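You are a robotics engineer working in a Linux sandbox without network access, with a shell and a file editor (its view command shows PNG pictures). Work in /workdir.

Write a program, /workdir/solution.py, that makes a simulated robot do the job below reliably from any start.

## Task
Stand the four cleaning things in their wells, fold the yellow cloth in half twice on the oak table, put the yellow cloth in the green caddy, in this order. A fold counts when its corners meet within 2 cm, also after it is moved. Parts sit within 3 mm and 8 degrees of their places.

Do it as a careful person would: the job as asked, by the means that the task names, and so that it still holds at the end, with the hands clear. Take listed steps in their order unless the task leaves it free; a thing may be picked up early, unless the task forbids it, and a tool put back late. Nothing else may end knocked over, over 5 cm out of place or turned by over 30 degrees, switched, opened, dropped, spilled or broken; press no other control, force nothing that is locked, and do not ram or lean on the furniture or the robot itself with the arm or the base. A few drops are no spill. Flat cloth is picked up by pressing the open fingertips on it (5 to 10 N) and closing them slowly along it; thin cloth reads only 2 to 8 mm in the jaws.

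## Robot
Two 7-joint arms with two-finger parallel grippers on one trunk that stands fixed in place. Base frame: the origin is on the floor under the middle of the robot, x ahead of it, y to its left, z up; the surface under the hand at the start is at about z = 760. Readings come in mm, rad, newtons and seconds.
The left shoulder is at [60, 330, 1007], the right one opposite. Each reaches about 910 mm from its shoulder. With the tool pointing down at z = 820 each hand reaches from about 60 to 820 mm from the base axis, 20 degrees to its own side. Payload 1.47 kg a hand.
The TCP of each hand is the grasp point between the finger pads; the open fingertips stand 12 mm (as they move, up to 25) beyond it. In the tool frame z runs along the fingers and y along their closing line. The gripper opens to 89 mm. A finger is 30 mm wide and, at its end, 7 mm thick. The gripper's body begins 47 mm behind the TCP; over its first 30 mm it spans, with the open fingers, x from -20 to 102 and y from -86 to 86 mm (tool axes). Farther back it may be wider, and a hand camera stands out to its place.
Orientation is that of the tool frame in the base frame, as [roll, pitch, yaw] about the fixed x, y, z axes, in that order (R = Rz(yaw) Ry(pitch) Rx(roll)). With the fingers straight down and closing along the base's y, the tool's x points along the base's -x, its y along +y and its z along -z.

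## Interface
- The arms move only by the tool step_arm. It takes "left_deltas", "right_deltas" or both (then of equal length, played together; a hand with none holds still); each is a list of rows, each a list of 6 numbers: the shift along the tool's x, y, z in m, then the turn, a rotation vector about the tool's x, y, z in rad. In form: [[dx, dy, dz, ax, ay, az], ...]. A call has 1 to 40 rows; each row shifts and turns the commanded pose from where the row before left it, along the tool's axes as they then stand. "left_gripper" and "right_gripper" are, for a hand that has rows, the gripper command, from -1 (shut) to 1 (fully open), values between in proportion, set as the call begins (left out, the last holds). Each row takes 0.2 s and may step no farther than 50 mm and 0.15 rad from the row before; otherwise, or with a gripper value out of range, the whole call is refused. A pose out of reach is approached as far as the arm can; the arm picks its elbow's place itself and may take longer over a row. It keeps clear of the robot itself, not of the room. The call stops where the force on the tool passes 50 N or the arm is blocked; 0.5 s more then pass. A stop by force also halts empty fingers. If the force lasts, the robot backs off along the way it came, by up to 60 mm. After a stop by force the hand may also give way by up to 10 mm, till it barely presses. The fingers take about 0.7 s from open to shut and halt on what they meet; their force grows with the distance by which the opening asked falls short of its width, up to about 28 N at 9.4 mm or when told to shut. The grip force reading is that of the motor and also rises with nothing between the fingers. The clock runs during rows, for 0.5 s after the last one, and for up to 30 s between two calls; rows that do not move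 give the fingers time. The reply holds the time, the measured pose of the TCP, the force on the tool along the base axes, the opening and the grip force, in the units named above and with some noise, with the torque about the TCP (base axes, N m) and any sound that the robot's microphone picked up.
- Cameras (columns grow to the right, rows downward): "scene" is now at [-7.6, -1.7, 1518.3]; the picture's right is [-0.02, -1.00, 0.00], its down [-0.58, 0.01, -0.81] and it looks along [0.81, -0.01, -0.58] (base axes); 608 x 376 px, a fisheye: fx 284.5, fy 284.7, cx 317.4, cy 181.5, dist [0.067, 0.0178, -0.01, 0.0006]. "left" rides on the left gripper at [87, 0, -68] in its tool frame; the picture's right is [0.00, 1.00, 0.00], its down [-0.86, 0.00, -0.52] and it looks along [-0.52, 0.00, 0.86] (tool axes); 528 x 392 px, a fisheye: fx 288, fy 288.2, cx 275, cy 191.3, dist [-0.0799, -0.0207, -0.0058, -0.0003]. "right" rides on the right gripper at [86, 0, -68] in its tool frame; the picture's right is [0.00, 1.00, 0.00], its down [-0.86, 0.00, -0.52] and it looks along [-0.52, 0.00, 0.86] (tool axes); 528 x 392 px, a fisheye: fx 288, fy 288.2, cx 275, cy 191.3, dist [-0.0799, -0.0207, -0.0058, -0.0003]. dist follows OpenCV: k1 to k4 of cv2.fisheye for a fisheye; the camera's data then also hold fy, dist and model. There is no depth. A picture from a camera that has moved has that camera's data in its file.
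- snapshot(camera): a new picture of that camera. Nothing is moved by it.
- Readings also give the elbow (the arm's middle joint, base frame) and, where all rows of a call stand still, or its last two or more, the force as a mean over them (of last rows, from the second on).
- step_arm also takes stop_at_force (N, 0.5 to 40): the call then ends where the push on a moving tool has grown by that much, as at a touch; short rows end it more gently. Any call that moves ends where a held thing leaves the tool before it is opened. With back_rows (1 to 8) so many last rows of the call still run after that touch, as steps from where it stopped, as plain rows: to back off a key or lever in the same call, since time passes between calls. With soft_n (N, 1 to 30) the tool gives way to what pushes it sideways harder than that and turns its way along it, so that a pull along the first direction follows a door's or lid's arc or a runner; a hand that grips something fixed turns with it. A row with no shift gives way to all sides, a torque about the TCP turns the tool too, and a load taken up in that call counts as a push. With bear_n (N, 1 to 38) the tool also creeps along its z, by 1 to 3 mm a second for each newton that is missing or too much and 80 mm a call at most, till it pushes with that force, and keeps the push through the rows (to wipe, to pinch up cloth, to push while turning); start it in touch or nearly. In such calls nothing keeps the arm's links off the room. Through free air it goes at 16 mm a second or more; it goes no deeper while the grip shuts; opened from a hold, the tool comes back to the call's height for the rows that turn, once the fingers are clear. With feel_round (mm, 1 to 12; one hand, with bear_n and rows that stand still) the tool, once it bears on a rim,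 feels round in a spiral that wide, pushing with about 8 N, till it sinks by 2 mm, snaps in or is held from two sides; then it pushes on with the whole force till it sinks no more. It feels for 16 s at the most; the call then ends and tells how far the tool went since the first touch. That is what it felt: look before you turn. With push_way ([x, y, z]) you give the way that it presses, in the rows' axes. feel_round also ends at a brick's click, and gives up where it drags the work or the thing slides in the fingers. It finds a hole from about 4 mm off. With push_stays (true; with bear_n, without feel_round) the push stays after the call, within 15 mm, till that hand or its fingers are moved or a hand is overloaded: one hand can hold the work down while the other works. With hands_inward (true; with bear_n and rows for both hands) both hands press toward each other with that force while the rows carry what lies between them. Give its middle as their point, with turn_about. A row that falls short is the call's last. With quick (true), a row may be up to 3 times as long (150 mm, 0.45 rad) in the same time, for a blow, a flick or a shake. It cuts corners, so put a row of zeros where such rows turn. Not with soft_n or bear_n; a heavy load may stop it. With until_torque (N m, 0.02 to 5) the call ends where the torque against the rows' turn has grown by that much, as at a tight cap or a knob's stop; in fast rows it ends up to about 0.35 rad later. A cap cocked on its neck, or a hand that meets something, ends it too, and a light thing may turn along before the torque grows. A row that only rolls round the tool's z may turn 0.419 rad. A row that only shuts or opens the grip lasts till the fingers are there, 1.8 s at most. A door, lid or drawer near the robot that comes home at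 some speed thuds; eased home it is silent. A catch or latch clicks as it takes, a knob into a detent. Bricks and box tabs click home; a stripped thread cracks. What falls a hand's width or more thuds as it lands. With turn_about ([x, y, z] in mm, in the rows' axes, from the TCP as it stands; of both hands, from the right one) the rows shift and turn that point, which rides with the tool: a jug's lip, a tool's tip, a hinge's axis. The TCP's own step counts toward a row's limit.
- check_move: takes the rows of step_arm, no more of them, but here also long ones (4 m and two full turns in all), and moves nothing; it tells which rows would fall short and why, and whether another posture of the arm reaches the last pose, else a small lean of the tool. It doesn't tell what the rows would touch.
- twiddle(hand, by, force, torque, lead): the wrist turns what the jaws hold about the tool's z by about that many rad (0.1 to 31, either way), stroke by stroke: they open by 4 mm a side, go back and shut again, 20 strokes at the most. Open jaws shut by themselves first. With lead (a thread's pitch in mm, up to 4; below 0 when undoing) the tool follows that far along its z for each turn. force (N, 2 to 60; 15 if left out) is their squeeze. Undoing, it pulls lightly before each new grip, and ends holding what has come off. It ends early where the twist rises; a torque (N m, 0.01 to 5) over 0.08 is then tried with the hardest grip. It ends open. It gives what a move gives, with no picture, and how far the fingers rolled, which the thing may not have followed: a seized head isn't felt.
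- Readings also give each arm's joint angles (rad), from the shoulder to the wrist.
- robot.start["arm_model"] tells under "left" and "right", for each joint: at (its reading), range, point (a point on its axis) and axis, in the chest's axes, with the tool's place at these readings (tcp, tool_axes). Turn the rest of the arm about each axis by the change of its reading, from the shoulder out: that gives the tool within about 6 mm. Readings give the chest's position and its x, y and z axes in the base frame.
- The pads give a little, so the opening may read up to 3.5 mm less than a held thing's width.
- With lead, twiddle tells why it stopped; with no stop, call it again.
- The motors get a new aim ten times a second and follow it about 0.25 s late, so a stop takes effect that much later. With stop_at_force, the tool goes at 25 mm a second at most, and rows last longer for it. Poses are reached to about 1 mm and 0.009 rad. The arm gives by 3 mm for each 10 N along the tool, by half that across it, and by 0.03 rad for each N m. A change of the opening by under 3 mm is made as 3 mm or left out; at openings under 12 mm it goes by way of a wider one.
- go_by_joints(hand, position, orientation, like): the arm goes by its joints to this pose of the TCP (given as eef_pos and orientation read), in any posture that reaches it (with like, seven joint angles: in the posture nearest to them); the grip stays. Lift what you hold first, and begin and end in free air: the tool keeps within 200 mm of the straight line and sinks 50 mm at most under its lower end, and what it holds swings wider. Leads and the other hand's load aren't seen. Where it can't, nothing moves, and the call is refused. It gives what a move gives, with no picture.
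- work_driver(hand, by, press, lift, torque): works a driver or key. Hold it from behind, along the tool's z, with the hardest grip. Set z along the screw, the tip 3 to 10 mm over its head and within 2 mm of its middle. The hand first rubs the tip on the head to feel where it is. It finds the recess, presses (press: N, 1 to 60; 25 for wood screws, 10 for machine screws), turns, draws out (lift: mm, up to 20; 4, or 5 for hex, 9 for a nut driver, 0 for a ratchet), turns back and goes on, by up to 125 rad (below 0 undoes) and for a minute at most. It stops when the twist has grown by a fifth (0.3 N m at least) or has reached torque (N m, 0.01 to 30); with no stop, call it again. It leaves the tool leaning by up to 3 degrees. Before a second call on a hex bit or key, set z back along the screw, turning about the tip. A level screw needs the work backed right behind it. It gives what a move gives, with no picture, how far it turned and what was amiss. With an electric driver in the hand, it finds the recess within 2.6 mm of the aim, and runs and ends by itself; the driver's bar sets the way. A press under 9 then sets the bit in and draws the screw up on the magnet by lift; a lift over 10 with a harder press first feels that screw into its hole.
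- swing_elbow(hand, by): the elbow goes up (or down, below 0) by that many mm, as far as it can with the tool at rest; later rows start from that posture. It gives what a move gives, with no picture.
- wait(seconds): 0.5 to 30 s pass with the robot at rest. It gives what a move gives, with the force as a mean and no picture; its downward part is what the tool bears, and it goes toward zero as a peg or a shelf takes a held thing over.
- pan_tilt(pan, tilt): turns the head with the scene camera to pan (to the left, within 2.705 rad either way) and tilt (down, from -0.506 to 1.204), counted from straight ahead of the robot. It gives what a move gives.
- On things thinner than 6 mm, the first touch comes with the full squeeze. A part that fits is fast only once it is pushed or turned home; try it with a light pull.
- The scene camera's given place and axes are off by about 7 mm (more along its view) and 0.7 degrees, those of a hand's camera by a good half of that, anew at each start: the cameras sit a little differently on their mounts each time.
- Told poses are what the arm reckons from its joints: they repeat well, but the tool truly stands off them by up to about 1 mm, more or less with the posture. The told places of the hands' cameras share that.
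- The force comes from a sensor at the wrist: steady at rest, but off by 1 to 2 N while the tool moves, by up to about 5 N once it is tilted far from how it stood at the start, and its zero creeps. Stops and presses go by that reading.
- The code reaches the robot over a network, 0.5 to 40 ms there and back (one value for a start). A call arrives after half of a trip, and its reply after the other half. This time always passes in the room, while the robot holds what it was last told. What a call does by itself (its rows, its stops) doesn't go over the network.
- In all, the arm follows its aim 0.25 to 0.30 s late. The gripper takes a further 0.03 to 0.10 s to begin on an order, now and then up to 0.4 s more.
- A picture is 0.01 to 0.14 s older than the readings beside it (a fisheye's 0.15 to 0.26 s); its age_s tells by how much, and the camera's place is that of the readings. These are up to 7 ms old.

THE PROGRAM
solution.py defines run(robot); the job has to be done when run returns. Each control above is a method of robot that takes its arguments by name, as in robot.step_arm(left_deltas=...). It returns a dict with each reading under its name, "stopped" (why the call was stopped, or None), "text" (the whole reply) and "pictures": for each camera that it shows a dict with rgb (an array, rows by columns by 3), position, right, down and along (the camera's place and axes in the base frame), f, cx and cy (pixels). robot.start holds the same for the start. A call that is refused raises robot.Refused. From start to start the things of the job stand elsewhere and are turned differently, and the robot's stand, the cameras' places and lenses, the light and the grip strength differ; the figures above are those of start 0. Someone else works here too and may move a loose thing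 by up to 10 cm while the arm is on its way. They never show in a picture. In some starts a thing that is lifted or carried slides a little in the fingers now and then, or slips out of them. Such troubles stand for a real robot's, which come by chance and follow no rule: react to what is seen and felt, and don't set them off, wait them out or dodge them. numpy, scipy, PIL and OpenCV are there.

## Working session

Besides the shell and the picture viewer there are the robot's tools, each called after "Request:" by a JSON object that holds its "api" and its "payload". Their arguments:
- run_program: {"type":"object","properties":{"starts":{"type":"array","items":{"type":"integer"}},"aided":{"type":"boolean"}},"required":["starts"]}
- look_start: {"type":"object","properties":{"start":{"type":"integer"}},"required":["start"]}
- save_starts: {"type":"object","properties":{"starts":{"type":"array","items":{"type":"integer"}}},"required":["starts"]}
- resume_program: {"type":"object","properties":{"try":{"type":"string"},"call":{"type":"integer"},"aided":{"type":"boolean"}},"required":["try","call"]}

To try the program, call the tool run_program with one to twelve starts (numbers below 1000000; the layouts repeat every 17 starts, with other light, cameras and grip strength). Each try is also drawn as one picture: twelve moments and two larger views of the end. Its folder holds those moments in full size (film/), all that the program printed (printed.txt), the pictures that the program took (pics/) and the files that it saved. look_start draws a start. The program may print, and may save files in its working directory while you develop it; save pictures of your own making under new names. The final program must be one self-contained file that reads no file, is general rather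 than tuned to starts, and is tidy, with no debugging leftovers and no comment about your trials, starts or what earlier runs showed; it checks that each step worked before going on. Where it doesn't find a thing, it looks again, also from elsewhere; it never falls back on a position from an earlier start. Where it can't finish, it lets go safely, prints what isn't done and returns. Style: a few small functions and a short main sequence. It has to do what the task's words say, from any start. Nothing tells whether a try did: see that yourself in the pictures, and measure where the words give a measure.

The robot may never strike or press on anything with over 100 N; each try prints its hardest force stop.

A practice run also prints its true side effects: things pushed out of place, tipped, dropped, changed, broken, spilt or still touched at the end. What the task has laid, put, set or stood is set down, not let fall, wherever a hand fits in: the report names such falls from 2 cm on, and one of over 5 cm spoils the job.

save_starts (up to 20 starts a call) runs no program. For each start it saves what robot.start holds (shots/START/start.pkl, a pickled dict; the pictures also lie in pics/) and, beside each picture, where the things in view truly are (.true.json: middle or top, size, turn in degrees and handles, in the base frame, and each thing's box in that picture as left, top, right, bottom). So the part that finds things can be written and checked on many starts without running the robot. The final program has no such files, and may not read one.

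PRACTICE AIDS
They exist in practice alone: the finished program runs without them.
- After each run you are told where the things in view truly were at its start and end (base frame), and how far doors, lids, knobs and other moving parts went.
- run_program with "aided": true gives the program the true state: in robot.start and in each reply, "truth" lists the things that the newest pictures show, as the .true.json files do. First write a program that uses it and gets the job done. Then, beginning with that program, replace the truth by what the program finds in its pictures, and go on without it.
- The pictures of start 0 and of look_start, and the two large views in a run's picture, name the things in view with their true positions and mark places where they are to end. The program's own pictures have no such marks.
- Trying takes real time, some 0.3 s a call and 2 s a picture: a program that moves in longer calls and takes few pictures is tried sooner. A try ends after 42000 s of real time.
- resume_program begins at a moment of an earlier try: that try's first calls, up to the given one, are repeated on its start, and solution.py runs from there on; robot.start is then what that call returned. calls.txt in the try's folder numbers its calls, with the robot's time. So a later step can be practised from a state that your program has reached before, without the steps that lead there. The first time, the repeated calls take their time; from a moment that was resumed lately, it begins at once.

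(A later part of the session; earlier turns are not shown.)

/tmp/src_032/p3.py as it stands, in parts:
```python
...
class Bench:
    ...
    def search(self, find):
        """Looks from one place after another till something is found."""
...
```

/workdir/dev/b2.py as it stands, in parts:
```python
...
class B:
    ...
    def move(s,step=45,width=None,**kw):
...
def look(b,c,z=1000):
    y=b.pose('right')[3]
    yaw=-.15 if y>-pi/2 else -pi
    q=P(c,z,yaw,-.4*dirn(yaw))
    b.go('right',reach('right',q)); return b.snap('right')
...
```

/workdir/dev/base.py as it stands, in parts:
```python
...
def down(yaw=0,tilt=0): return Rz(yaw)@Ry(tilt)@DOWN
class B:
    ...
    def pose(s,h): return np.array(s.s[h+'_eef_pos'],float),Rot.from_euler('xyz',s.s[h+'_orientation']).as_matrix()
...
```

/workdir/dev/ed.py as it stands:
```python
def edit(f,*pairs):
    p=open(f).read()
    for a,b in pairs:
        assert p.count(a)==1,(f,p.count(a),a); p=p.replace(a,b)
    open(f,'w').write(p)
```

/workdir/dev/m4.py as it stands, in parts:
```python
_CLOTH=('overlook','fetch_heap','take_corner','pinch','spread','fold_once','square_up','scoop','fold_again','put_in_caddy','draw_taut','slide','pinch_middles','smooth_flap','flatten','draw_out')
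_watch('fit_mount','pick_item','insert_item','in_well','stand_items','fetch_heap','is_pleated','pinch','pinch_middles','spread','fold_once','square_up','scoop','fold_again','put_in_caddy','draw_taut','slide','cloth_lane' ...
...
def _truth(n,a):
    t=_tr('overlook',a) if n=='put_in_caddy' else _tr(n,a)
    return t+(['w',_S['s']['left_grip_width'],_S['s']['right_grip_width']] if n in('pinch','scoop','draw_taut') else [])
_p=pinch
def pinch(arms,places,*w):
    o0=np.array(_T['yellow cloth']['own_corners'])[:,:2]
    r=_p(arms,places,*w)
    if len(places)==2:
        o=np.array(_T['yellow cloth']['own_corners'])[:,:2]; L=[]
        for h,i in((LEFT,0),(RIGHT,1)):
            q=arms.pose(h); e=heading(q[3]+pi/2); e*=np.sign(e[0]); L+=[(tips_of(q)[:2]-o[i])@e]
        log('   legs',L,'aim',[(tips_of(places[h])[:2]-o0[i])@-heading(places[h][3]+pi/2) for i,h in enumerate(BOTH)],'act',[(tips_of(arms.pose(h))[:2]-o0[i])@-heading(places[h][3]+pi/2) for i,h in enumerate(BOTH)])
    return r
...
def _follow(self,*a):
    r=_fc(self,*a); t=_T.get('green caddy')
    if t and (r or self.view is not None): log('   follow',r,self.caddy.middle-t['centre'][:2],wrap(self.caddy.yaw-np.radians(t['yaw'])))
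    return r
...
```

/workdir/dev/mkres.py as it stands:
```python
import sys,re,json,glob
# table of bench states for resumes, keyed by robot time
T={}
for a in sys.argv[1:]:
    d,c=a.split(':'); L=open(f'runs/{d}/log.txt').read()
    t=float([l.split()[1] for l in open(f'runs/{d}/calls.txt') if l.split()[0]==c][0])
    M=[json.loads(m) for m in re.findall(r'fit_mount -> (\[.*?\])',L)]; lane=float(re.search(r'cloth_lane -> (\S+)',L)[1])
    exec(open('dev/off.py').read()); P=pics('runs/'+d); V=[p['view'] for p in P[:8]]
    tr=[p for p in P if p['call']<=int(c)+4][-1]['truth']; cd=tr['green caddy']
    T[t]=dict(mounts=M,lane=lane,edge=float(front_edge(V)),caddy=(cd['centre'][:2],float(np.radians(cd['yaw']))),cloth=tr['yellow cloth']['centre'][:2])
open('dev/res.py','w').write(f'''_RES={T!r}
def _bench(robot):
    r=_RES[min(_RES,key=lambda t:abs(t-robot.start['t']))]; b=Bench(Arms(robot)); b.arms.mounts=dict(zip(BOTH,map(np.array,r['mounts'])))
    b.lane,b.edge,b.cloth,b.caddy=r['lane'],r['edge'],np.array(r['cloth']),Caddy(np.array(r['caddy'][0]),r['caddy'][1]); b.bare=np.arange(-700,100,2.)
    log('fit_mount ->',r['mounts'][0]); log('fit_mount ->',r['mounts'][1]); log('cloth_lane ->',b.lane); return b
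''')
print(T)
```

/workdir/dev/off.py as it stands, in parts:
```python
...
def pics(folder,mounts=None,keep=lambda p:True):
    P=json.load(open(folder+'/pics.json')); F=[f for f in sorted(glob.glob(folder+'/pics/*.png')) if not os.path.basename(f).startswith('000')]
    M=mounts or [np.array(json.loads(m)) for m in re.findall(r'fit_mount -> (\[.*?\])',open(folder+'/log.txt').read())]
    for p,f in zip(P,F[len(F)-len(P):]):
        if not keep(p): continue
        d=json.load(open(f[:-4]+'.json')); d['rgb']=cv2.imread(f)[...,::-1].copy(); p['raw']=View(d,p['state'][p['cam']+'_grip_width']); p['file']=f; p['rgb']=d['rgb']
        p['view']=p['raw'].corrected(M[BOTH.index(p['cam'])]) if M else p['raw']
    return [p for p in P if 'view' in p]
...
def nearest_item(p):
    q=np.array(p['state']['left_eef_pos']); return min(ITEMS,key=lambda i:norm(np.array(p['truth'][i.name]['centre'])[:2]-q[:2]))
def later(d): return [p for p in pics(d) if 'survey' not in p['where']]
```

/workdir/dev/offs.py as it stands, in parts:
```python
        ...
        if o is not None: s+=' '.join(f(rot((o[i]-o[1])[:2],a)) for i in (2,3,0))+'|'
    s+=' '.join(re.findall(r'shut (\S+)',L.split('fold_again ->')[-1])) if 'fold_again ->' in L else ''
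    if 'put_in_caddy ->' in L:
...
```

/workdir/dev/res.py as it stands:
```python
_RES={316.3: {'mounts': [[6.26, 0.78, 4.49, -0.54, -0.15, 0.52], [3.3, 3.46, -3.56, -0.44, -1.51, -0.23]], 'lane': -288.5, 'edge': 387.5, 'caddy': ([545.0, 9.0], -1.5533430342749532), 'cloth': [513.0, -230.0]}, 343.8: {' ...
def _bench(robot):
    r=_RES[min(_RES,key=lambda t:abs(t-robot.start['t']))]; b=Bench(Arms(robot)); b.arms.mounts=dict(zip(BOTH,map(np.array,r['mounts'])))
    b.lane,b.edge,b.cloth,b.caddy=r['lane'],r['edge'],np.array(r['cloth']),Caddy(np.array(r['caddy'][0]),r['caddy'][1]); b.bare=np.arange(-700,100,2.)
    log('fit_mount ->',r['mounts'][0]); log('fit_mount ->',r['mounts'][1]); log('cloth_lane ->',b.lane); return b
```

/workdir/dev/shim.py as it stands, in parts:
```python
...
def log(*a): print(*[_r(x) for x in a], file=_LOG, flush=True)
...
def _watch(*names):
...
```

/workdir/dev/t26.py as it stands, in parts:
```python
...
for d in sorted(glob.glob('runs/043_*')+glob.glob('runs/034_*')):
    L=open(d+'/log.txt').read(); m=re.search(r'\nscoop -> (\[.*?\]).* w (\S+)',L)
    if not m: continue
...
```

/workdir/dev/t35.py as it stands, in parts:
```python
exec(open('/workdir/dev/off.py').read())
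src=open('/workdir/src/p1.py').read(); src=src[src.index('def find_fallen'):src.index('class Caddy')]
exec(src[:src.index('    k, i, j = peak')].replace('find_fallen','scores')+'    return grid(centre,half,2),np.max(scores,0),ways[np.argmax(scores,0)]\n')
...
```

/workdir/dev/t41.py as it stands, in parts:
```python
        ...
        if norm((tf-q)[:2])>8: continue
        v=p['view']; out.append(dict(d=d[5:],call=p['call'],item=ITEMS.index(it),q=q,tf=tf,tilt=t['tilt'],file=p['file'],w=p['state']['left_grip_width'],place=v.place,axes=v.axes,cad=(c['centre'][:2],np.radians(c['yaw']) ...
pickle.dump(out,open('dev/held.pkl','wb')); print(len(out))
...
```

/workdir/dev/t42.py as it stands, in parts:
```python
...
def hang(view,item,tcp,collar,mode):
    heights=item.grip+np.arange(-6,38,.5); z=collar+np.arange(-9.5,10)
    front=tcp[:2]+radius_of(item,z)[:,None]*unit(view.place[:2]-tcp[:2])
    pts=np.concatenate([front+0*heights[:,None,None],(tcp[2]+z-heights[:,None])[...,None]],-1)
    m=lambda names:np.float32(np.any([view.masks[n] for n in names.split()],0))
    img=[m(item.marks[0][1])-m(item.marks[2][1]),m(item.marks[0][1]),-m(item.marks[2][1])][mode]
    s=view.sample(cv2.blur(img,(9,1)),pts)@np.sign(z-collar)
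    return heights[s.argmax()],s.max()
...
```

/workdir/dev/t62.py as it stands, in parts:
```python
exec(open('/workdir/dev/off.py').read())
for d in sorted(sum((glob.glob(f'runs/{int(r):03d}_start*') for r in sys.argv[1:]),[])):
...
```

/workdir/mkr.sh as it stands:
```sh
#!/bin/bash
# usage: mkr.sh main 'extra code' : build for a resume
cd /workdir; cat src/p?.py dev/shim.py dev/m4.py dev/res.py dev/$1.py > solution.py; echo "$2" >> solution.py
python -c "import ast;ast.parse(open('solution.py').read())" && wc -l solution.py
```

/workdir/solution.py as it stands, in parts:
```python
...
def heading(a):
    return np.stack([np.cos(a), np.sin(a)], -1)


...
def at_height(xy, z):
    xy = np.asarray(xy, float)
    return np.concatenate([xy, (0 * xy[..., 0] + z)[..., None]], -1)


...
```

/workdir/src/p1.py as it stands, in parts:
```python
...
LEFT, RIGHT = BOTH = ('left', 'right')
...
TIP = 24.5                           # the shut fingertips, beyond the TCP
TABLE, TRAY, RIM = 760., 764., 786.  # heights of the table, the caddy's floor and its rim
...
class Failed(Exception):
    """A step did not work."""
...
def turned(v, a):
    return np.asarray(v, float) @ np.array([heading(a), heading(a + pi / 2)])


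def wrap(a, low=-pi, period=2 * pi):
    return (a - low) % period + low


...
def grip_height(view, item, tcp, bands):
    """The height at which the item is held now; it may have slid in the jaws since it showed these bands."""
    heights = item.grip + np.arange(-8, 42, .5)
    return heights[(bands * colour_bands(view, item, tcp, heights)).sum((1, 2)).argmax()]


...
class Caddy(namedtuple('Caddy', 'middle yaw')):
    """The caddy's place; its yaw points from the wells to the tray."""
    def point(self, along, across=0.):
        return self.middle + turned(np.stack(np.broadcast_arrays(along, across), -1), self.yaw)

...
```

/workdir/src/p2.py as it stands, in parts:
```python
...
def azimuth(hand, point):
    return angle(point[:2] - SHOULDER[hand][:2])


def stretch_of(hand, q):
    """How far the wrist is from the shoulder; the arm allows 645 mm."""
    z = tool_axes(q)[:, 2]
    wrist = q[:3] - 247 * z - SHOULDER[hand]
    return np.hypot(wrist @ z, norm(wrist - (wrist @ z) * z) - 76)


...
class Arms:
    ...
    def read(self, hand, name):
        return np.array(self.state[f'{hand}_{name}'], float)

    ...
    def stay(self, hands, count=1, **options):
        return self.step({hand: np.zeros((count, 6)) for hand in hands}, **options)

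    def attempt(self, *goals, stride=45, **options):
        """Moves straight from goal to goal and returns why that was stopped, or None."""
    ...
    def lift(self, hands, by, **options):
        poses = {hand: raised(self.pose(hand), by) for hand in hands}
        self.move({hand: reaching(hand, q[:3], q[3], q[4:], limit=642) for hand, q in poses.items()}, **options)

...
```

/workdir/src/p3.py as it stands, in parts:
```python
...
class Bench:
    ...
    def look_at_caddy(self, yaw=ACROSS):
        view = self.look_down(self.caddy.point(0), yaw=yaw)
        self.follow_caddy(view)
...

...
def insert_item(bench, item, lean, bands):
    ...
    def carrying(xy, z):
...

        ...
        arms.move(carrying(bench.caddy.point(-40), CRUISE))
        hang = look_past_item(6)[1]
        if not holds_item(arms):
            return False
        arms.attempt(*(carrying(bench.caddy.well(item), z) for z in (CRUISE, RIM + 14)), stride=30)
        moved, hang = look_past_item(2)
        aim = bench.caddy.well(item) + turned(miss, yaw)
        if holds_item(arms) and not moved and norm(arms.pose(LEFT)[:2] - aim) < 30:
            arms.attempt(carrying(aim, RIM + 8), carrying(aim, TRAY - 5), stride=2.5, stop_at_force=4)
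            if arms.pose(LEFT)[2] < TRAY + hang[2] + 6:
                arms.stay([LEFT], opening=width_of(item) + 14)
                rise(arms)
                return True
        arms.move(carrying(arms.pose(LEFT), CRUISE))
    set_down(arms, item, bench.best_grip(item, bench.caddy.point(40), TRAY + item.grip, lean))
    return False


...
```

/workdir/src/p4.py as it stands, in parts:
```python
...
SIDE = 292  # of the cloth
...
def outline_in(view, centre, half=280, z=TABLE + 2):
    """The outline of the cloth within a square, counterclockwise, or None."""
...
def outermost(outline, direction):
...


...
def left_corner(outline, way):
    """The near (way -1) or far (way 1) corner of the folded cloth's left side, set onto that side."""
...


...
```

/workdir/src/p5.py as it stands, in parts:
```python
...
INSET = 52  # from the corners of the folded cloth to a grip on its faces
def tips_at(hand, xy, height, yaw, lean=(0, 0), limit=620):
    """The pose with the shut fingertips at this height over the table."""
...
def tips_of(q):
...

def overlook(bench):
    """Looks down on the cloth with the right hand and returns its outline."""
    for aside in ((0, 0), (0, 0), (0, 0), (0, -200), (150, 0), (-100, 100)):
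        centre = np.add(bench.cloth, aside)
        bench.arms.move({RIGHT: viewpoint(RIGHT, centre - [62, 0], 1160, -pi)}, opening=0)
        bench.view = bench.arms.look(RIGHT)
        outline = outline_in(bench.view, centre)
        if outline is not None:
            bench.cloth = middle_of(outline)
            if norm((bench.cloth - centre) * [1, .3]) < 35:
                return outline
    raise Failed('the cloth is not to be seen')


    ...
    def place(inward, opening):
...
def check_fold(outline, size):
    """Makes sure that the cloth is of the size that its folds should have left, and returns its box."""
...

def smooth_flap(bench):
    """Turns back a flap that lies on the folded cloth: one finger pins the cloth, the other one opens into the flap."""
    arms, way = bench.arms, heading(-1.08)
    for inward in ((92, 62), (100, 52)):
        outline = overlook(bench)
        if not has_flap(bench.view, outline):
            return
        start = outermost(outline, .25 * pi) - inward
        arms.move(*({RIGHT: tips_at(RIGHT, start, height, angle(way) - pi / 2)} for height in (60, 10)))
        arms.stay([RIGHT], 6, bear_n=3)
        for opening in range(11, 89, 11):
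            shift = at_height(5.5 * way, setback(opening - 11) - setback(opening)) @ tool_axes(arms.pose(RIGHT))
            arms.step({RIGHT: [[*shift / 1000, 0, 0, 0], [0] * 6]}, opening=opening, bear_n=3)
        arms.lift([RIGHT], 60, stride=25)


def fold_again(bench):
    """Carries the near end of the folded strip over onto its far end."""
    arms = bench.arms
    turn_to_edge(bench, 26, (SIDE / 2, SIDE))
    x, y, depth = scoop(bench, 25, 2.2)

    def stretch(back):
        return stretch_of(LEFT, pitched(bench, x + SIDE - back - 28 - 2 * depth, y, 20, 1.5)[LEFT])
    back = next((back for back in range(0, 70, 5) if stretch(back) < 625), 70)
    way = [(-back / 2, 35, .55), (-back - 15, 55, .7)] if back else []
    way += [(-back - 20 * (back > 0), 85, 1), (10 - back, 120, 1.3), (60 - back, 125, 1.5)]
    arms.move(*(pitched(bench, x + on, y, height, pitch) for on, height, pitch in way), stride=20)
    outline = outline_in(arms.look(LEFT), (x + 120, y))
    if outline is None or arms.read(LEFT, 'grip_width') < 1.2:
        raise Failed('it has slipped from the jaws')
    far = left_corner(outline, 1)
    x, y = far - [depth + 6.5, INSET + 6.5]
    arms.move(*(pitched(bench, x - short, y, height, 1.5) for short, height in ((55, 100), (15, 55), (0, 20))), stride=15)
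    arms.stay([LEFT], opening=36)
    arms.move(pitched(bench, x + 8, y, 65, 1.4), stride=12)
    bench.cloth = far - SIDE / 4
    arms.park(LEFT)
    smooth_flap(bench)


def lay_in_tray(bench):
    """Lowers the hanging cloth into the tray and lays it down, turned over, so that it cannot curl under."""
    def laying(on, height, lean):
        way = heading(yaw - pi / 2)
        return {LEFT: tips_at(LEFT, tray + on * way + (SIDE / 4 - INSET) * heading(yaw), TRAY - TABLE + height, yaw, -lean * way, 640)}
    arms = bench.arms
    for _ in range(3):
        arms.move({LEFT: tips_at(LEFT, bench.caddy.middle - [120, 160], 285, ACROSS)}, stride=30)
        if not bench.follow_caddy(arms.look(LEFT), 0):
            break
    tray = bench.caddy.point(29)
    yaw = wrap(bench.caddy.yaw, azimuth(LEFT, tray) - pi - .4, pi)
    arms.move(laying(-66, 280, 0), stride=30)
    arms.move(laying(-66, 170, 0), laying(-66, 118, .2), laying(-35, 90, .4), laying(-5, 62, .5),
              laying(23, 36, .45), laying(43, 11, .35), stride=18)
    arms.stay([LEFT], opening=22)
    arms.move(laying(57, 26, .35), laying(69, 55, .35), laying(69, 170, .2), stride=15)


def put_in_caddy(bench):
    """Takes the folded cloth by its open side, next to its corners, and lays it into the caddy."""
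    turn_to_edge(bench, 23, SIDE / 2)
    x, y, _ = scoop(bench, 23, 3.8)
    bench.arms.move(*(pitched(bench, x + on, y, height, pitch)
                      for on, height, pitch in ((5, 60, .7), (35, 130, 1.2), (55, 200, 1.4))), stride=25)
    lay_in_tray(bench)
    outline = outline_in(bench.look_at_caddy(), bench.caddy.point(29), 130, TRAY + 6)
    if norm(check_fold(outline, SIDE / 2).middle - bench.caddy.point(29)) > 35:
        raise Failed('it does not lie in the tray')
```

```bash
cd /workdir && python - <<'E'
exec(open('dev/off.py').read())
ims=[]
for d in sorted(glob.glob('runs/078_*')+glob.glob('runs/066_*')):
    L=open(d+'/log.txt').read()
    if 'fold_again ->' not in L: continue
    a=L.split('fold_once ->')[1]
    g=np.array(json.loads(re.search(r'scoop -> (\[.*?\])',a)[1]))
    P=pics(d,keep=lambda p:p['where'][-1]=='fold_again' or p['where'][-2:]==['smooth_flap','overlook'])
    p=P[0]; T=np.array(p['truth']['yellow cloth']['own_corners']); F=np.array(P[1]['truth']['yellow cloth']['own_corners'])
    far=left_corner(outline_in(p['view'],(g[0]+120,g[1])),1); aim=far-[g[2]+(6.5 if '078' in d else 4),58.5]
    s=p['state']; ax=Rotation.from_euler('xyz',s['left_orientation']).as_matrix(); tip=np.array(s['left_eef_pos'])+TIP*ax[:,2]
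    f=lambda v:' '.join('%3.0f'%x for x in np.ravel(v))
    print(d[5:].replace('start',''),'far-c2',f(far-T[2,:2]),'| c1,c2 moved',f((F-T)[1:3,0]),'| depth %.0f hung'%g[2],f(T[[0,3],2]-tip[2]),'| landed-aim',f(F[[0,3],0]-aim[0]),'| off',f(F[[2,3,0],0]-F[1,0]),'| dist %.0f'%(far[0]-p['view'].place[0]),'w',s['left_grip_width'])
E
```

```text
066_141 far-c2   0   2 | c1,c2 moved  -1  -1 | depth 33 hung  24  18 | landed-aim  37  37 | off   6   7   7 | dist 173 w 2.4
066_151 far-c2   1   1 | c1,c2 moved   0   0 | depth 29 hung  20  14 | landed-aim  33  32 | off   5   5   6 | dist 169 w 2.8
066_152 far-c2   1   5 | c1,c2 moved   0  -1 | depth 26 hung  21  15 | landed-aim  31  32 | off   6  10   9 | dist 166 w 2.8
066_153 far-c2  -2  -1 | c1,c2 moved   0   0 | depth 26 hung  19  14 | landed-aim  34  34 | off   8  10   9 | dist 168 w 2.9
066_154 far-c2  -2   3 | c1,c2 moved   0   0 | depth 26 hung  16  13 | landed-aim  31  32 | off  15  15  14 | dist 175 w 2.7
066_156 far-c2   0   2 | c1,c2 moved   0   0 | depth 25 hung  20  16 | landed-aim  31  33 | off   2   6   4 | dist 176 w 2.7
066_157 far-c2   0   1 | c1,c2 moved   0   0 | depth 30 hung  19  14 | landed-aim  34  36 | off   8  10   8 | dist 180 w 2.6
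066_158 far-c2  -2   0 | c1,c2 moved   0   0 | depth 26 hung  20   6 | landed-aim  32  26 | off   7   1   7 | dist 179 w 2.9
066_159 far-c2  -2   1 | c1,c2 moved  -1  -1 | depth 31 hung  22  11 | landed-aim  35  37 | off   5   6   4 | dist 165 w 2.9
066_163 far-c2   1   2 | c1,c2 moved   0   0 | depth 26 hung  18  10 | landed-aim  32  32 | off   6   8   9 | dist 173 w 2.9
066_164 far-c2  -4  -1 | c1,c2 moved   0   0 | depth 30 hung  23  17 | landed-aim  34  38 | off   6   6   2 | dist 166 w 2.9
078_144 far-c2   2   4 | c1,c2 moved   1  -1 | depth 25 hung  19  14 | landed-aim  34  34 | off   5  11  10 | dist 175 w 2.8
078_154 far-c2   0   2 | c1,c2 moved   0  -1 | depth 26 hung  20  10 | landed-aim  32  33 | off   6   8   7 | dist 176 w 2.7
078_165 far-c2   0   0 | c1,c2 moved   1   0 | depth 26 hung  22  15 | landed-aim  33  31 | off   9   8  10 | dist 180 w 2.6
078_166 far-c2   2   3 | c1,c2 moved   0   0 | depth 24 hung  17  12 | landed-aim  30  32 | off   4   8   6 | dist 181 w 2.8
078_167 far-c2  -1   1 | c1,c2 moved   0   0 | depth 24 hung  18  12 | landed-aim  29  30 | off   8   7   6 | dist 169 w 2.8
078_168 far-c2  -1   2 | c1,c2 moved   0   0 | depth 27 hung  15  13 | landed-aim  28  28 | off   6   0  -1 | dist 171 w 2.7
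078_169 far-c2  -4   3 | c1,c2 moved   0   0 | depth 28 hung  17  12 | landed-aim  25  24 | off   8  -7  -6 | dist 168 w 2.8
078_170 far-c2   0   2 | c1,c2 moved   0   0 | depth 29 hung  22  17 | landed-aim  34  36 | off   7   7   6 | dist 164 w 2.8
078_171 far-c2   2   5 | c1,c2 moved   0   0 | depth 26 hung  18  13 | landed-aim  31  30 | off   6   6   7 | dist 172 w 2.9
078_172 far-c2  -2  -2 | c1,c2 moved   0   0 | depth 29 hung  19  17 | landed-aim  32  34 | off   7   4   2 | dist 176 w 2.9
078_173 far-c2   6   3 | c1,c2 moved   0   1 | depth 26 hung  17  16 | landed-aim  28  32 | off   2   6   3 | dist 178 w 2.9
078_174 far-c2   4   3 | c1,c2 moved  -1   0 | depth 26 hung  19  11 | landed-aim  34  34 | off   8  14  14 | dist 185 w 2.5
```

```bash
cd /workdir && python - <<'E'
exec(open('dev/ed.py').read())
edit('src/p5.py',("far - [depth + 6.5, INSET + 6.5]","far - [depth + 8.5, INSET + 6]"))
edit('src/p3.py',("            arms.attempt(carrying(aim, RIM + 8), carrying(aim, TRAY - 5), stride=2.5, stop_at_force=4)\n",
"            deepest = max(TRAY - 5, RIM + 31 - hang[2])  # keeps the fingertips off the rim\n            arms.attempt(carrying(aim, RIM + 8), carrying(aim, deepest), stride=2.5, stop_at_force=4)\n"))
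edit('src/p1.py',("np.arange(-8, 42, .5)","np.arange(-4, 42, .5)"))
exec(open('dev/off.py').read())
for d in sorted(glob.glob('runs/078_*')+glob.glob('runs/066_*')):
    P=pics(d,keep=lambda p:p['where'][-3:-1]==['put_in_caddy','look_at_caddy'])
    if not P: continue
    p=P[-1]; c=p['truth']['green caddy']; cd=Caddy(np.array(c['centre'][:2]),np.radians(c['yaw'])); tray=cd.point(29); yaw=wrap(cd.yaw, azimuth(LEFT, tray) - pi - .4, pi)
    T=np.array(p['truth']['yellow cloth']['own_corners']); o=outline_in(p['view'],tray,130,TRAY+6); est=outermost(o,yaw-pi/4)
    loc=lambda v:turned(v-tray,-yaw)*[1,-1]
    print(d[5:].replace('start',''),'call',p['call'],'yaw %.1f'%yaw,'lat,on',loc(T[:,:2]).round().astype(int).tolist(),'z',(T[:,2]-764).astype(int).tolist(),'est',loc(est).round(), 'stretch %.0f'%stretch_of(LEFT,tips_at(LEFT,est,10,yaw,limit=999)))
E
```

```text
066_141 call 259 yaw -3.0 lat,on [[70, 64], [66, 58], [71, 68], [71, 66]] z [4, 10, 12, 9] est [72. 71.] stretch 290
066_151 call 272 yaw -1.5 lat,on [[76, 67], [63, 63], [69, 75], [71, 70]] z [3, 22, 4, 3] est [69. 74.] stretch 513
066_152 call 243 yaw -1.6 lat,on [[72, 54], [59, 56], [69, 61], [74, 53]] z [2, 10, 3, 3] est [68. 60.] stretch 466
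066_153 call 242 yaw -1.5 lat,on [[78, 54], [66, 56], [77, 63], [78, 56]] z [1, 10, 5, 3] est [77. 62.] stretch 405
066_154 call 333 yaw -1.9 lat,on [[70, 68], [58, 45], [71, 73], [72, 68]] z [3, 16, 7, 5] est [70. 75.] stretch 394
066_156 call 325 yaw -1.6 lat,on [[74, 58], [71, 56], [74, 61], [76, 60]] z [1, 7, 4, 3] est [72. 61.] stretch 436
066_157 call 244 yaw -1.6 lat,on [[68, 59], [64, 51], [76, 59], [76, 55]] z [1, 9, 6, 2] est [75. 58.] stretch 357
066_158 call 257 yaw -3.0 lat,on [[73, 60], [64, 52], [72, 59], [66, 52]] z [2, 15, 18, 12] est [75. 62.] stretch 289
066_159 call 257 yaw -1.7 lat,on [[74, 51], [67, 53], [74, 57], [76, 54]] z [1, 12, 14, 11] est [77. 58.] stretch 454
066_163 call 248 yaw -1.6 lat,on [[78, 56], [67, 55], [76, 57], [78, 56]] z [1, 9, 9, 5] est [77. 59.] stretch 445
066_164 call 359 yaw -1.2 lat,on [[70, 65], [65, 64], [71, 72], [70, 68]] z [1, 9, 10, 4] est [70. 73.] stretch 446
078_144 call 261 yaw -1.5 lat,on [[74, 55], [63, 51], [72, 57], [77, 53]] z [1, 8, 3, 2] est [71. 56.] stretch 553
078_154 call 256 yaw -1.9 lat,on [[68, 61], [61, 51], [72, 57], [72, 56]] z [4, 22, 16, 14] est [73. 60.] stretch 409
078_165 call 254 yaw -1.4 lat,on [[79, 62], [63, 58], [72, 69], [76, 62]] z [1, 10, 4, 3] est [72. 67.] stretch 577
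078_166 call 253 yaw -1.6 lat,on [[75, 58], [62, 54], [70, 64], [76, 58]] z [6, 12, 13, 8] est [73. 61.] stretch 528
078_167 call 246 yaw -3.1 lat,on [[67, 59], [62, 57], [69, 66], [68, 65]] z [7, 18, 18, 13] est [73. 69.] stretch 393
078_168 call 237 yaw -1.5 lat,on [[67, 54], [64, 49], [70, 60], [67, 57]] z [1, 8, 5, 3] est [69. 60.] stretch 526
078_169 call 248 yaw -1.6 lat,on [[59, 64], [67, 54], [74, 63], [60, 65]] z [6, 10, 11, 9] est [75. 65.] stretch 465
078_170 call 319 yaw -1.5 lat,on [[71, 59], [66, 54], [72, 62], [72, 58]] z [10, 19, 14, 12] est [75. 63.] stretch 403
078_171 call 253 yaw -1.9 lat,on [[70, 50], [61, 50], [72, 59], [72, 52]] z [1, 10, 5, 3] est [71. 60.] stretch 409
078_172 call 257 yaw -1.8 lat,on [[70, 59], [62, 59], [73, 70], [71, 64]] z [1, 9, 5, 1] est [72. 70.] stretch 513
078_173 call 257 yaw -1.6 lat,on [[76, 60], [73, 50], [74, 59], [78, 58]] z [1, 10, 4, 2] est [76. 58.] stretch 440
078_174 call 253 yaw -1.6 lat,on [[75, 47], [58, 51], [69, 56], [77, 49]] z [1, 11, 13, 3] est [68. 58.] stretch 353
```

```bash
cd /workdir && cat > dev/r11.py <<'E'
def _body(robot):
    bench=_bench(robot); arms=bench.arms; tray=bench.caddy.point(29); yaw=wrap(bench.caddy.yaw, azimuth(LEFT, tray) - pi - .4, pi)
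    def say(s):
        T=np.array(_T['yellow cloth']['own_corners']); log(s,(turned(T[:,:2]-tray,-yaw)*[1,-1]).round().astype(int).tolist(),(T[:,2]-764).tolist(),'max',round(float(norm(T[:,None]-T,axis=2).max())),'tip',tips_of(arms.pose(LEFT))[2]-764,arms.read(LEFT,'contact_force'))
    outline=outline_in(arms.look(LEFT),tray,130,TRAY+6); corner=outermost(outline,yaw-pi/4); say('before')
    at=lambda a,b,h:{LEFT:tips_at(LEFT,corner+turned((-a,b),yaw),TRAY-TABLE+h,yaw,limit=640)}
    arms.move(at(*_P[0][:2],140),stride=30); arms.move(*(at(*p) for p in _P),stride=10); say('stroked')
    arms.stay([LEFT],_N,bear_n=_F); say('pressed')
    arms.lift([LEFT],140,stride=25); say('lifted'); bench.look_at_caddy(); say('FINAL')
E
python dev/mkres.py 078_start154:256 066_start151:272 078_start170:319 078_start174:253 >/dev/null; ./mkr.sh r11 '_P=[(42,34,20),(17,10,11)];_N=5;_F=3'
```

```text
1445 solution.py
```

Request:
{"api": "resume_program", "payload": {"try": "078_start154", "call": 256, "aided": true}}

```text
start 154: the program ran to its end; ended at 411 s after 9 calls; force stops 0; side effects: none; picture: runs/079_start154/film.png
truly, at the start (base frame, mm): green caddy middle [561.0, 137.0, 773.0], turned 74.0 degrees; screen spray middle [745.0, 388.0, 818.0], turned -130.0 degrees; alcohol bottle middle [471.0, 366.0, 805.0], turned 39.0 degrees; swab tube middle [521.0, 478.0, 804.0], turned 45.0 degrees; lens brush middle [592.0, 329.0, 805.0], turned -108.0 degrees; yellow cloth middle [640.0, -189.0, 777.0], its own corners [[630.0, -119.0, 775.0], [603.0, -195.0, 761.0], [634.0, -328.0, 761.0], [720.0, -107.0, 761.0]], 31% lying open; green caddy top [569.0, 165.0, 764.0], turned 74.0 degrees
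truly, at the end (base frame, mm): green caddy middle [561.0, 137.0, 773.0], turned 74.0 degrees; screen spray middle [473.0, 64.0, 822.0], turned -169.0 degrees; alcohol bottle middle [525.0, 49.0, 809.0], turned 11.0 degrees; swab tube middle [571.0, 36.0, 808.0], turned 6.0 degrees; lens brush middle [611.0, 25.0, 809.0], turned -129.0 degrees; yellow cloth middle [572.0, 164.0, 772.0], its own corners [[490.0, 116.0, 765.0], [498.0, 115.0, 773.0], [492.0, 110.0, 770.0], [493.0, 110.0, 768.0]], 24% lying open; oak table top [970.0, -320.0, 760.0], turned -90.0 degrees; green caddy top [569.0, 165.0, 764.0], turned 74.0 degrees; cover screw middle [615.0, -638.0, 799.0], turned -94.0 degrees; cover screw middle [655.0, -641.0, 799.0], turned -94.0 degrees; brick cover middle [630.0, -715.0, 797.0], turned -94.0 degrees; cross screwdriver middle [505.0, -730.0, 775.0], turned -88.0 degrees; grey power brick middle [630.0, -715.0, 777.0], turned -94.0 degrees; cover screw middle [605.0, -790.0, 799.0], turned -94.0 degrees; mains connector middle [765.0, 173.0, 767.0], turned 0.0 degrees; cover screw middle [644.0, -792.0, 799.0], turned -94.0 degrees
truly, parts that move: fan tester switch turns from -9 (shut) to 9 (open) degrees: -9 at the start, -9 to -9 on the way, -9 at the end; load switch turns from -9 (shut) to 9 (open) degrees: -9 at the start, -9 to -9 on the way, -9 at the end; current dial turns from 0 (shut) to 240 (open) degrees: -0 at the start, -0 to -0 on the way, -0 at the end; quiet fan rotor turns from 0 (shut) to 360 (open) degrees: 0 at the start, 0 to 0 on the way, 0 at the end; blower rotor turns from 0 (shut) to 360 (open) degrees: 0 at the start, 0 to 0 on the way, 0 at the end
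```

Request:
{"api": "resume_program", "payload": {"try": "066_start151", "call": 272, "aided": true}}

```text
start 151: the program ran to its end; ended at 457 s after 9 calls; force stops 0; side effects: none; picture: runs/080_start151/film.png
truly, at the start (base frame, mm): green caddy middle [571.0, 46.0, 773.0], turned -87.0 degrees; screen spray middle [623.0, 341.0, 818.0], turned 77.0 degrees; alcohol bottle middle [567.0, 255.0, 805.0], turned 153.0 degrees; swab tube middle [761.0, 267.0, 804.0], turned -140.0 degrees; lens brush middle [802.0, 322.0, 805.0], turned -115.0 degrees; yellow cloth middle [579.0, -235.0, 776.0], its own corners [[555.0, -160.0, 761.0], [535.0, -248.0, 761.0], [624.0, -363.0, 761.0], [650.0, -136.0, 761.0]], 29% lying open; green caddy top [573.0, 17.0, 764.0], turned -87.0 degrees
truly, at the end (base frame, mm): green caddy middle [572.0, 46.0, 773.0], turned -87.0 degrees; screen spray middle [635.0, 143.0, 822.0], turned 75.0 degrees; alcohol bottle middle [579.0, 140.0, 809.0], turned -133.0 degrees; swab tube middle [531.0, 138.0, 808.0], turned -131.0 degrees; lens brush middle [490.0, 137.0, 809.0], turned 168.0 degrees; yellow cloth middle [563.0, 6.0, 771.0], its own corners [[503.0, -66.0, 765.0], [501.0, -62.0, 774.0], [494.0, -61.0, 767.0], [498.0, -63.0, 766.0]], 23% lying open; oak table top [970.0, -420.0, 760.0], turned -90.0 degrees; green caddy top [574.0, 17.0, 764.0], turned -87.0 degrees; cover screw middle [615.0, -738.0, 799.0], turned -94.0 degrees; cover screw middle [655.0, -741.0, 799.0], turned -94.0 degrees; mains connector middle [765.0, 73.0, 767.0], turned 0.0 degrees; fan tester switch middle [755.0, -42.0, 788.0], turned to -9.0 degrees (shut -9.0, open 9.0); parts dish middle [765.0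, -590.0, 770.0], turned -90.0 degrees; brick cover middle [630.0, -815.0, 797.0], turned -94.0 degrees; cross screwdriver middle [505.0, -830.0, 775.0], turned -88.0 degrees; fan tester middle [790.0, -50.0, 776.0], turned -90.0 degrees
truly, parts that move: current dial turns from 0 (shut) to 240 (open) degrees: -0 at the start, -0 to -0 on the way, -0 at the end; blower rotor turns from 0 (shut) to 360 (open) degrees: 0 at the start, 0 to 0 on the way, 0 at the end; fan tester switch turns from -9 (shut) to 9 (open) degrees: -9 at the start, -9 to -9 on the way, -9 at the end; load switch turns from -9 (shut) to 9 (open) degrees: -9 at the start, -9 to -9 on the way, -9 at the end
```

```bash
cd /workdir; for d in $(ls -d runs/* | tail -2); do echo $d; grep -E "before|stroked|pressed|lifted|FINAL|XX|EXC" $d/log.txt | cut -c1-190; done
```

```text
runs/079_start154
before [[68, 61], [61, 51], [72, 57], [72, 56]] [4.0, 22.0, 16.0, 14.0] max 21 tip 226.5 [0.2, -0.2, -1.0]
stroked [[69, 60], [67, 53], [74, 57], [74, 55]] [2.0, 8.0, 6.0, 4.0] max 10 tip 12.0 [-0.1, -0.1, -0.8]
pressed [[68, 61], [67, 53], [73, 57], [74, 56]] [1.0, 4.0, 3.0, 1.0] max 10 tip 5.3 [-0.1, -0.5, 1.2]
lifted [[69, 62], [68, 54], [74, 59], [74, 58]] [1.0, 9.0, 6.0, 4.0] max 11 tip 144.2 [0.0, -0.3, -0.5]
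FINAL [[69, 62], [68, 54], [74, 59], [74, 58]] [1.0, 9.0, 6.0, 4.0] max 11 tip 226.5 [-0.1, -0.1, -0.8]
runs/080_start151
before [[76, 67], [63, 63], [69, 75], [71, 70]] [3.0, 22.0, 4.0, 3.0] max 23 tip 226.1 [-0.7, -0.1, -0.7]
stroked [[79, 75], [75, 77], [74, 83], [76, 79]] [1.0, 10.0, 2.0, 2.0] max 11 tip 10.6 [0.0, 0.1, 0.4]
pressed [[79, 75], [76, 76], [74, 82], [76, 79]] [1.0, 6.0, 2.0, 1.0] max 9 tip 5.6 [-0.2, 0.8, 2.0]
lifted [[79, 75], [75, 77], [74, 83], [76, 80]] [1.0, 10.0, 3.0, 2.0] max 10 tip 144.2 [0.1, 0.6, 0.6]
FINAL [[79, 75], [75, 77], [74, 83], [76, 80]] [1.0, 10.0, 3.0, 2.0] max 10 tip 226.5 [-0.6, 0.7, -0.7]
```

```bash
cd /workdir && grep -n "def lay_in_tray" -A32 src/p5.py | tail -34 | head -3; python - <<'E'
exec(open('dev/ed.py').read())
edit('src/p5.py',
("""    \"\"\"Lowers the hanging cloth into the tray and lays it down, turned over, so that it cannot curl under.\"\"\"""",
 """    \"\"\"Lays the hanging cloth into the tray, turned over, so that it cannot curl under. Returns the hand's yaw.\"\"\""""),
("laying(69, 170, .2), stride=15)\n","""laying(69, 170, .2), stride=15)
    return yaw


def check_tray(bench):
    \"\"\"Makes sure that the cloth lies folded in the tray, and returns its outline.\"\"\"
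    outline = outline_in(bench.look_at_caddy(), bench.caddy.point(29), 130, TRAY + 6)
    if norm(check_fold(outline, SIDE / 2).middle - bench.caddy.point(29)) > 35:
        raise Failed('it does not lie in the tray')
    return outline


def stroke_corners(arms, corner, yaw):
    \"\"\"Strokes the corners of the cloth in the tray outward and pats them down.\"\"\"
    over, *stroke = ({LEFT: tips_at(LEFT, corner + turned(inward, yaw), TRAY - TABLE + height, yaw, limit=640)}
                     for inward, height in (((-42, 34), 140), ((-42, 34), 20), ((-17, 11), 11)))
    arms.move(over, stride=30)
    arms.move(*stroke, stride=10)
    arms.stay([LEFT], 5, bear_n=3)
    arms.lift([LEFT], 140, stride=25)
"""),
("""    lay_in_tray(bench)
    outline = outline_in(bench.look_at_caddy(), bench.caddy.point(29), 130, TRAY + 6)
    if norm(check_fold(outline, SIDE / 2).middle - bench.caddy.point(29)) > 35:
        raise Failed('it does not lie in the tray')
""","""    yaw = lay_in_tray(bench)
    stroke_corners(bench.arms, outermost(check_tray(bench), yaw - pi / 4), yaw)
    check_tray(bench)
"""))
E
sed -i "s/'flatten','draw_out')/'flatten','check_tray')/g" dev/m4.py
cat > dev/r12.py <<'E'
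def _body(robot):
    bench=_bench(robot); yaw=wrap(bench.caddy.yaw, azimuth(LEFT, bench.caddy.point(29)) - pi - .4, pi)
    stroke_corners(bench.arms, outermost(check_tray(bench), yaw - pi / 4), yaw); check_tray(bench)
E
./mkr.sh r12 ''
```

```text
369:def lay_in_tray(bench):
370-    """Lowers the hanging cloth into the tray and lays it down, turned over, so that it cannot curl under."""
371-    def laying(on, height, lean):
1457 solution.py
```

Request:
{"api": "resume_program", "payload": {"try": "078_start170", "call": 319, "aided": true}}

```text
start 170: the program ran to its end; ended at 519 s after 10 calls; force stops 0; side effects: none; picture: runs/081_start170/film.png
truly, at the start (base frame, mm): green caddy middle [556.0, 246.0, 773.0], turned -87.0 degrees; screen spray middle [718.0, 230.0, 818.0], turned 180.0 degrees; alcohol bottle middle [601.0, 478.0, 805.0], turned -126.0 degrees; swab tube middle [761.0, 456.0, 804.0], turned 131.0 degrees; lens brush middle [615.0, 419.0, 805.0], turned -114.0 degrees; yellow cloth middle [586.0, -189.0, 775.0], its own corners [[614.0, -121.0, 767.0], [551.0, -170.0, 761.0], [543.0, -313.0, 761.0], [700.0, -167.0, 762.0]], 27% lying open; green caddy top [557.0, 217.0, 764.0], turned -87.0 degrees; fan tester switch middle [755.0, 58.0, 788.0], turned to -9.0 degrees (shut -9.0, open 9.0); fan tester middle [790.0, 50.0, 776.0], turned -90.0 degrees
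truly, at the end (base frame, mm): green caddy middle [557.0, 246.0, 773.0], turned -88.0 degrees; screen spray middle [618.0, 342.0, 822.0], turned -169.0 degrees; alcohol bottle middle [563.0, 341.0, 809.0], turned -141.0 degrees; swab tube middle [516.0, 338.0, 808.0], turned 122.0 degrees; lens brush middle [475.0, 336.0, 809.0], turned -35.0 degrees; yellow cloth middle [556.0, 216.0, 773.0], its own corners [[495.0, 145.0, 765.0], [501.0, 145.0, 772.0], [494.0, 142.0, 767.0], [497.0, 142.0, 766.0]], 23% lying open; green caddy top [558.0, 217.0, 764.0], turned -88.0 degrees; cover screw middle [615.0, -638.0, 799.0], turned -94.0 degrees; cover screw middle [655.0, -641.0, 799.0], turned -94.0 degrees; brick cover middle [630.0, -715.0, 797.0], turned -94.0 degrees; cross screwdriver middle [505.0, -730.0, 775.0], turned -88.0 degrees; grey power brick middle [630.0, -715.0, 777.0], turned -94.0 degrees; cover screw middle [605.0, -789.0, 799.0], turned -94.0 degrees; cover screw middle [645.0, -792.0, 799.0], turned -94.0 degrees; parts dish middle [765.0, -490.0, 770.0], turned -90.0 degrees; mains connector middle [765.0, 174.0, 767.0], turned 0.0 degrees
truly, parts that move: fan tester switch turns from -9 (shut) to 9 (open) degrees: -9 at the start, -9 to -9 on the way, -9 at the end; current dial turns from 0 (shut) to 240 (open) degrees: -0 at the start, -0 to -0 on the way, -0 at the end; blower rotor turns from 0 (shut) to 360 (open) degrees: 0 at the start, 0 to 0 on the way, 0 at the end; load switch turns from -9 (shut) to 9 (open) degrees: -9 at the start, -9 to -9 on the way, -9 at the end
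```

Request:
{"api": "resume_program", "payload": {"try": "078_start174", "call": 253, "aided": true}}

```text
start 174: the program ran to its end; ended at 417 s after 10 calls; force stops 0; side effects: none; picture: runs/082_start174/film.png
truly, at the start (base frame, mm): green caddy middle [454.0, 161.0, 773.0], turned -90.0 degrees; screen spray middle [701.0, 235.0, 818.0], turned 43.0 degrees; alcohol bottle middle [397.0, 371.0, 805.0], turned -63.0 degrees; swab tube middle [456.0, 377.0, 804.0], turned -136.0 degrees; lens brush middle [696.0, 388.0, 805.0], turned -99.0 degrees; yellow cloth middle [473.0, -270.0, 777.0], its own corners [[504.0, -208.0, 761.0], [432.0, -256.0, 761.0], [405.0, -385.0, 761.0], [579.0, -250.0, 761.0]], 27% lying open; green caddy top [454.0, 132.0, 764.0], turned -90.0 degrees; fan tester switch middle [655.0, 8.0, 788.0], turned to -9.0 degrees (shut -9.0, open 9.0); fan tester middle [690.0, 0.0, 776.0], turned -90.0 degrees; mains connector middle [665.0, 123.0, 767.0], turned 0.0 degrees
truly, at the end (base frame, mm): green caddy middle [455.0, 161.0, 773.0], turned -91.0 degrees; screen spray middle [523.0, 254.0, 822.0], turned 52.0 degrees; alcohol bottle middle [468.0, 254.0, 809.0], turned -106.0 degrees; swab tube middle [419.0, 256.0, 808.0], turned -149.0 degrees; lens brush middle [378.0, 256.0, 809.0], turned -141.0 degrees; yellow cloth middle [465.0, 129.0, 774.0], its own corners [[406.0, 58.0, 765.0], [402.0, 75.0, 774.0], [396.0, 64.0, 774.0], [404.0, 56.0, 767.0]], 22% lying open; oak table top [870.0, -370.0, 760.0], turned -90.0 degrees; green caddy top [455.0, 132.0, 764.0], turned -91.0 degrees; cover screw middle [515.0, -688.0, 799.0], turned -94.0 degrees; cover screw middle [555.0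, -691.0, 799.0], turned -94.0 degrees; parts dish middle [665.0, -540.0, 770.0], turned -90.0 degrees; brick cover middle [530.0, -765.0, 797.0], turned -94.0 degrees; grey power brick middle [530.0, -765.0, 777.0], turned -94.0 degrees; mains connector middle [665.0, 123.0, 767.0], turned 0.0 degrees; cross screwdriver middle [405.0, -780.0, 775.0], turned -88.0 degrees; case screw middle [759.0, -393.0, 802.0], turned -62.0 degrees
truly, parts that move: fan tester switch turns from -9 (shut) to 9 (open) degrees: -9 at the start, -9 to -9 on the way, -9 at the end; load switch turns from -9 (shut) to 9 (open) degrees: -9 at the start, -9 to -9 on the way, -9 at the end; current dial turns from 0 (shut) to 240 (open) degrees: -0 at the start, -0 to -0 on the way, -0 at the end; blower rotor turns from 0 (shut) to 360 (open) degrees: 0 at the start, 0 to 0 on the way, 0 at the end
```

```bash
cd /workdir; for d in $(ls -d runs/* | tail -2); do echo $d; grep -E "check_tray|XX|EXC" $d/log.txt | cut -c1-190; done
```

```text
runs/081_start170
check_tray -> . T [[502, 144, 774], [506, 149, 783], [499, 143, 778], [503, 143, 776]] gaps [2, 10, 11, 4] max 11 0.22 c 3 t 498.4
check_tray -> . T [[495, 145, 765], [501, 145, 772], [494, 142, 767], [497, 142, 766]] gaps [4, 9, 9, 3] max 9 0.23 c 10 t 519.1
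runs/082_start174
check_tray -> . T [[406, 58, 765], [402, 75, 775], [397, 64, 777], [404, 56, 767]] gaps [3, 12, 20, 15] max 21 0.22 c 3 t 396.3
check_tray -> . T [[406, 58, 765], [402, 75, 774], [396, 64, 774], [404, 56, 767]] gaps [3, 13, 20, 13] max 20 0.22 c 10 t 417.0
```

```bash
cd /workdir && cat > dev/m8.py <<'E'
# items only; stored places are falsified (as if things had been moved) and some inserts are made to fail
STEPS=STEPS[:2]; _rng=np.random.default_rng(); _failed=set(); _ins=insert_item; _pick=pick_item; _moved=set()
def _off(): return _rng.uniform(50,100)*heading(_rng.uniform(0,2*pi))
def pick_item(bench,item):
    if item not in _moved and bench.feet[item] is not None:
        _moved.add(item); o=_off(); bench.feet[item]=bench.feet[item]+at_height(o,0); log('MOVED',item,o)
    return _pick(bench,item)
def insert_item(bench,item,lean,bands):
    first=item not in _failed; _failed.add(item); k=len(_failed)
    if first and k%2:
        o=_off(); bench.caddy=Caddy(bench.caddy.middle+o,bench.caddy.yaw+_rng.uniform(-.2,.2)); log('MOVED caddy',o)
    elif first:
        at=bench.arms.attempt; bench.arms.attempt=lambda *g,**o:None if o.get('stop_at_force')==4 else at(*g,**o); log('FORCED FAIL',item)
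        try: return _ins(bench,item,lean,bands)
        finally: del bench.arms.attempt
    return _ins(bench,item,lean,bands)
_watch('locate','set_down')
E
cat src/p?.py dev/shim.py dev/m4.py dev/m8.py > solution.py; python -c "import ast;ast.parse(open('solution.py').read())"
```

```text
(no output)
```

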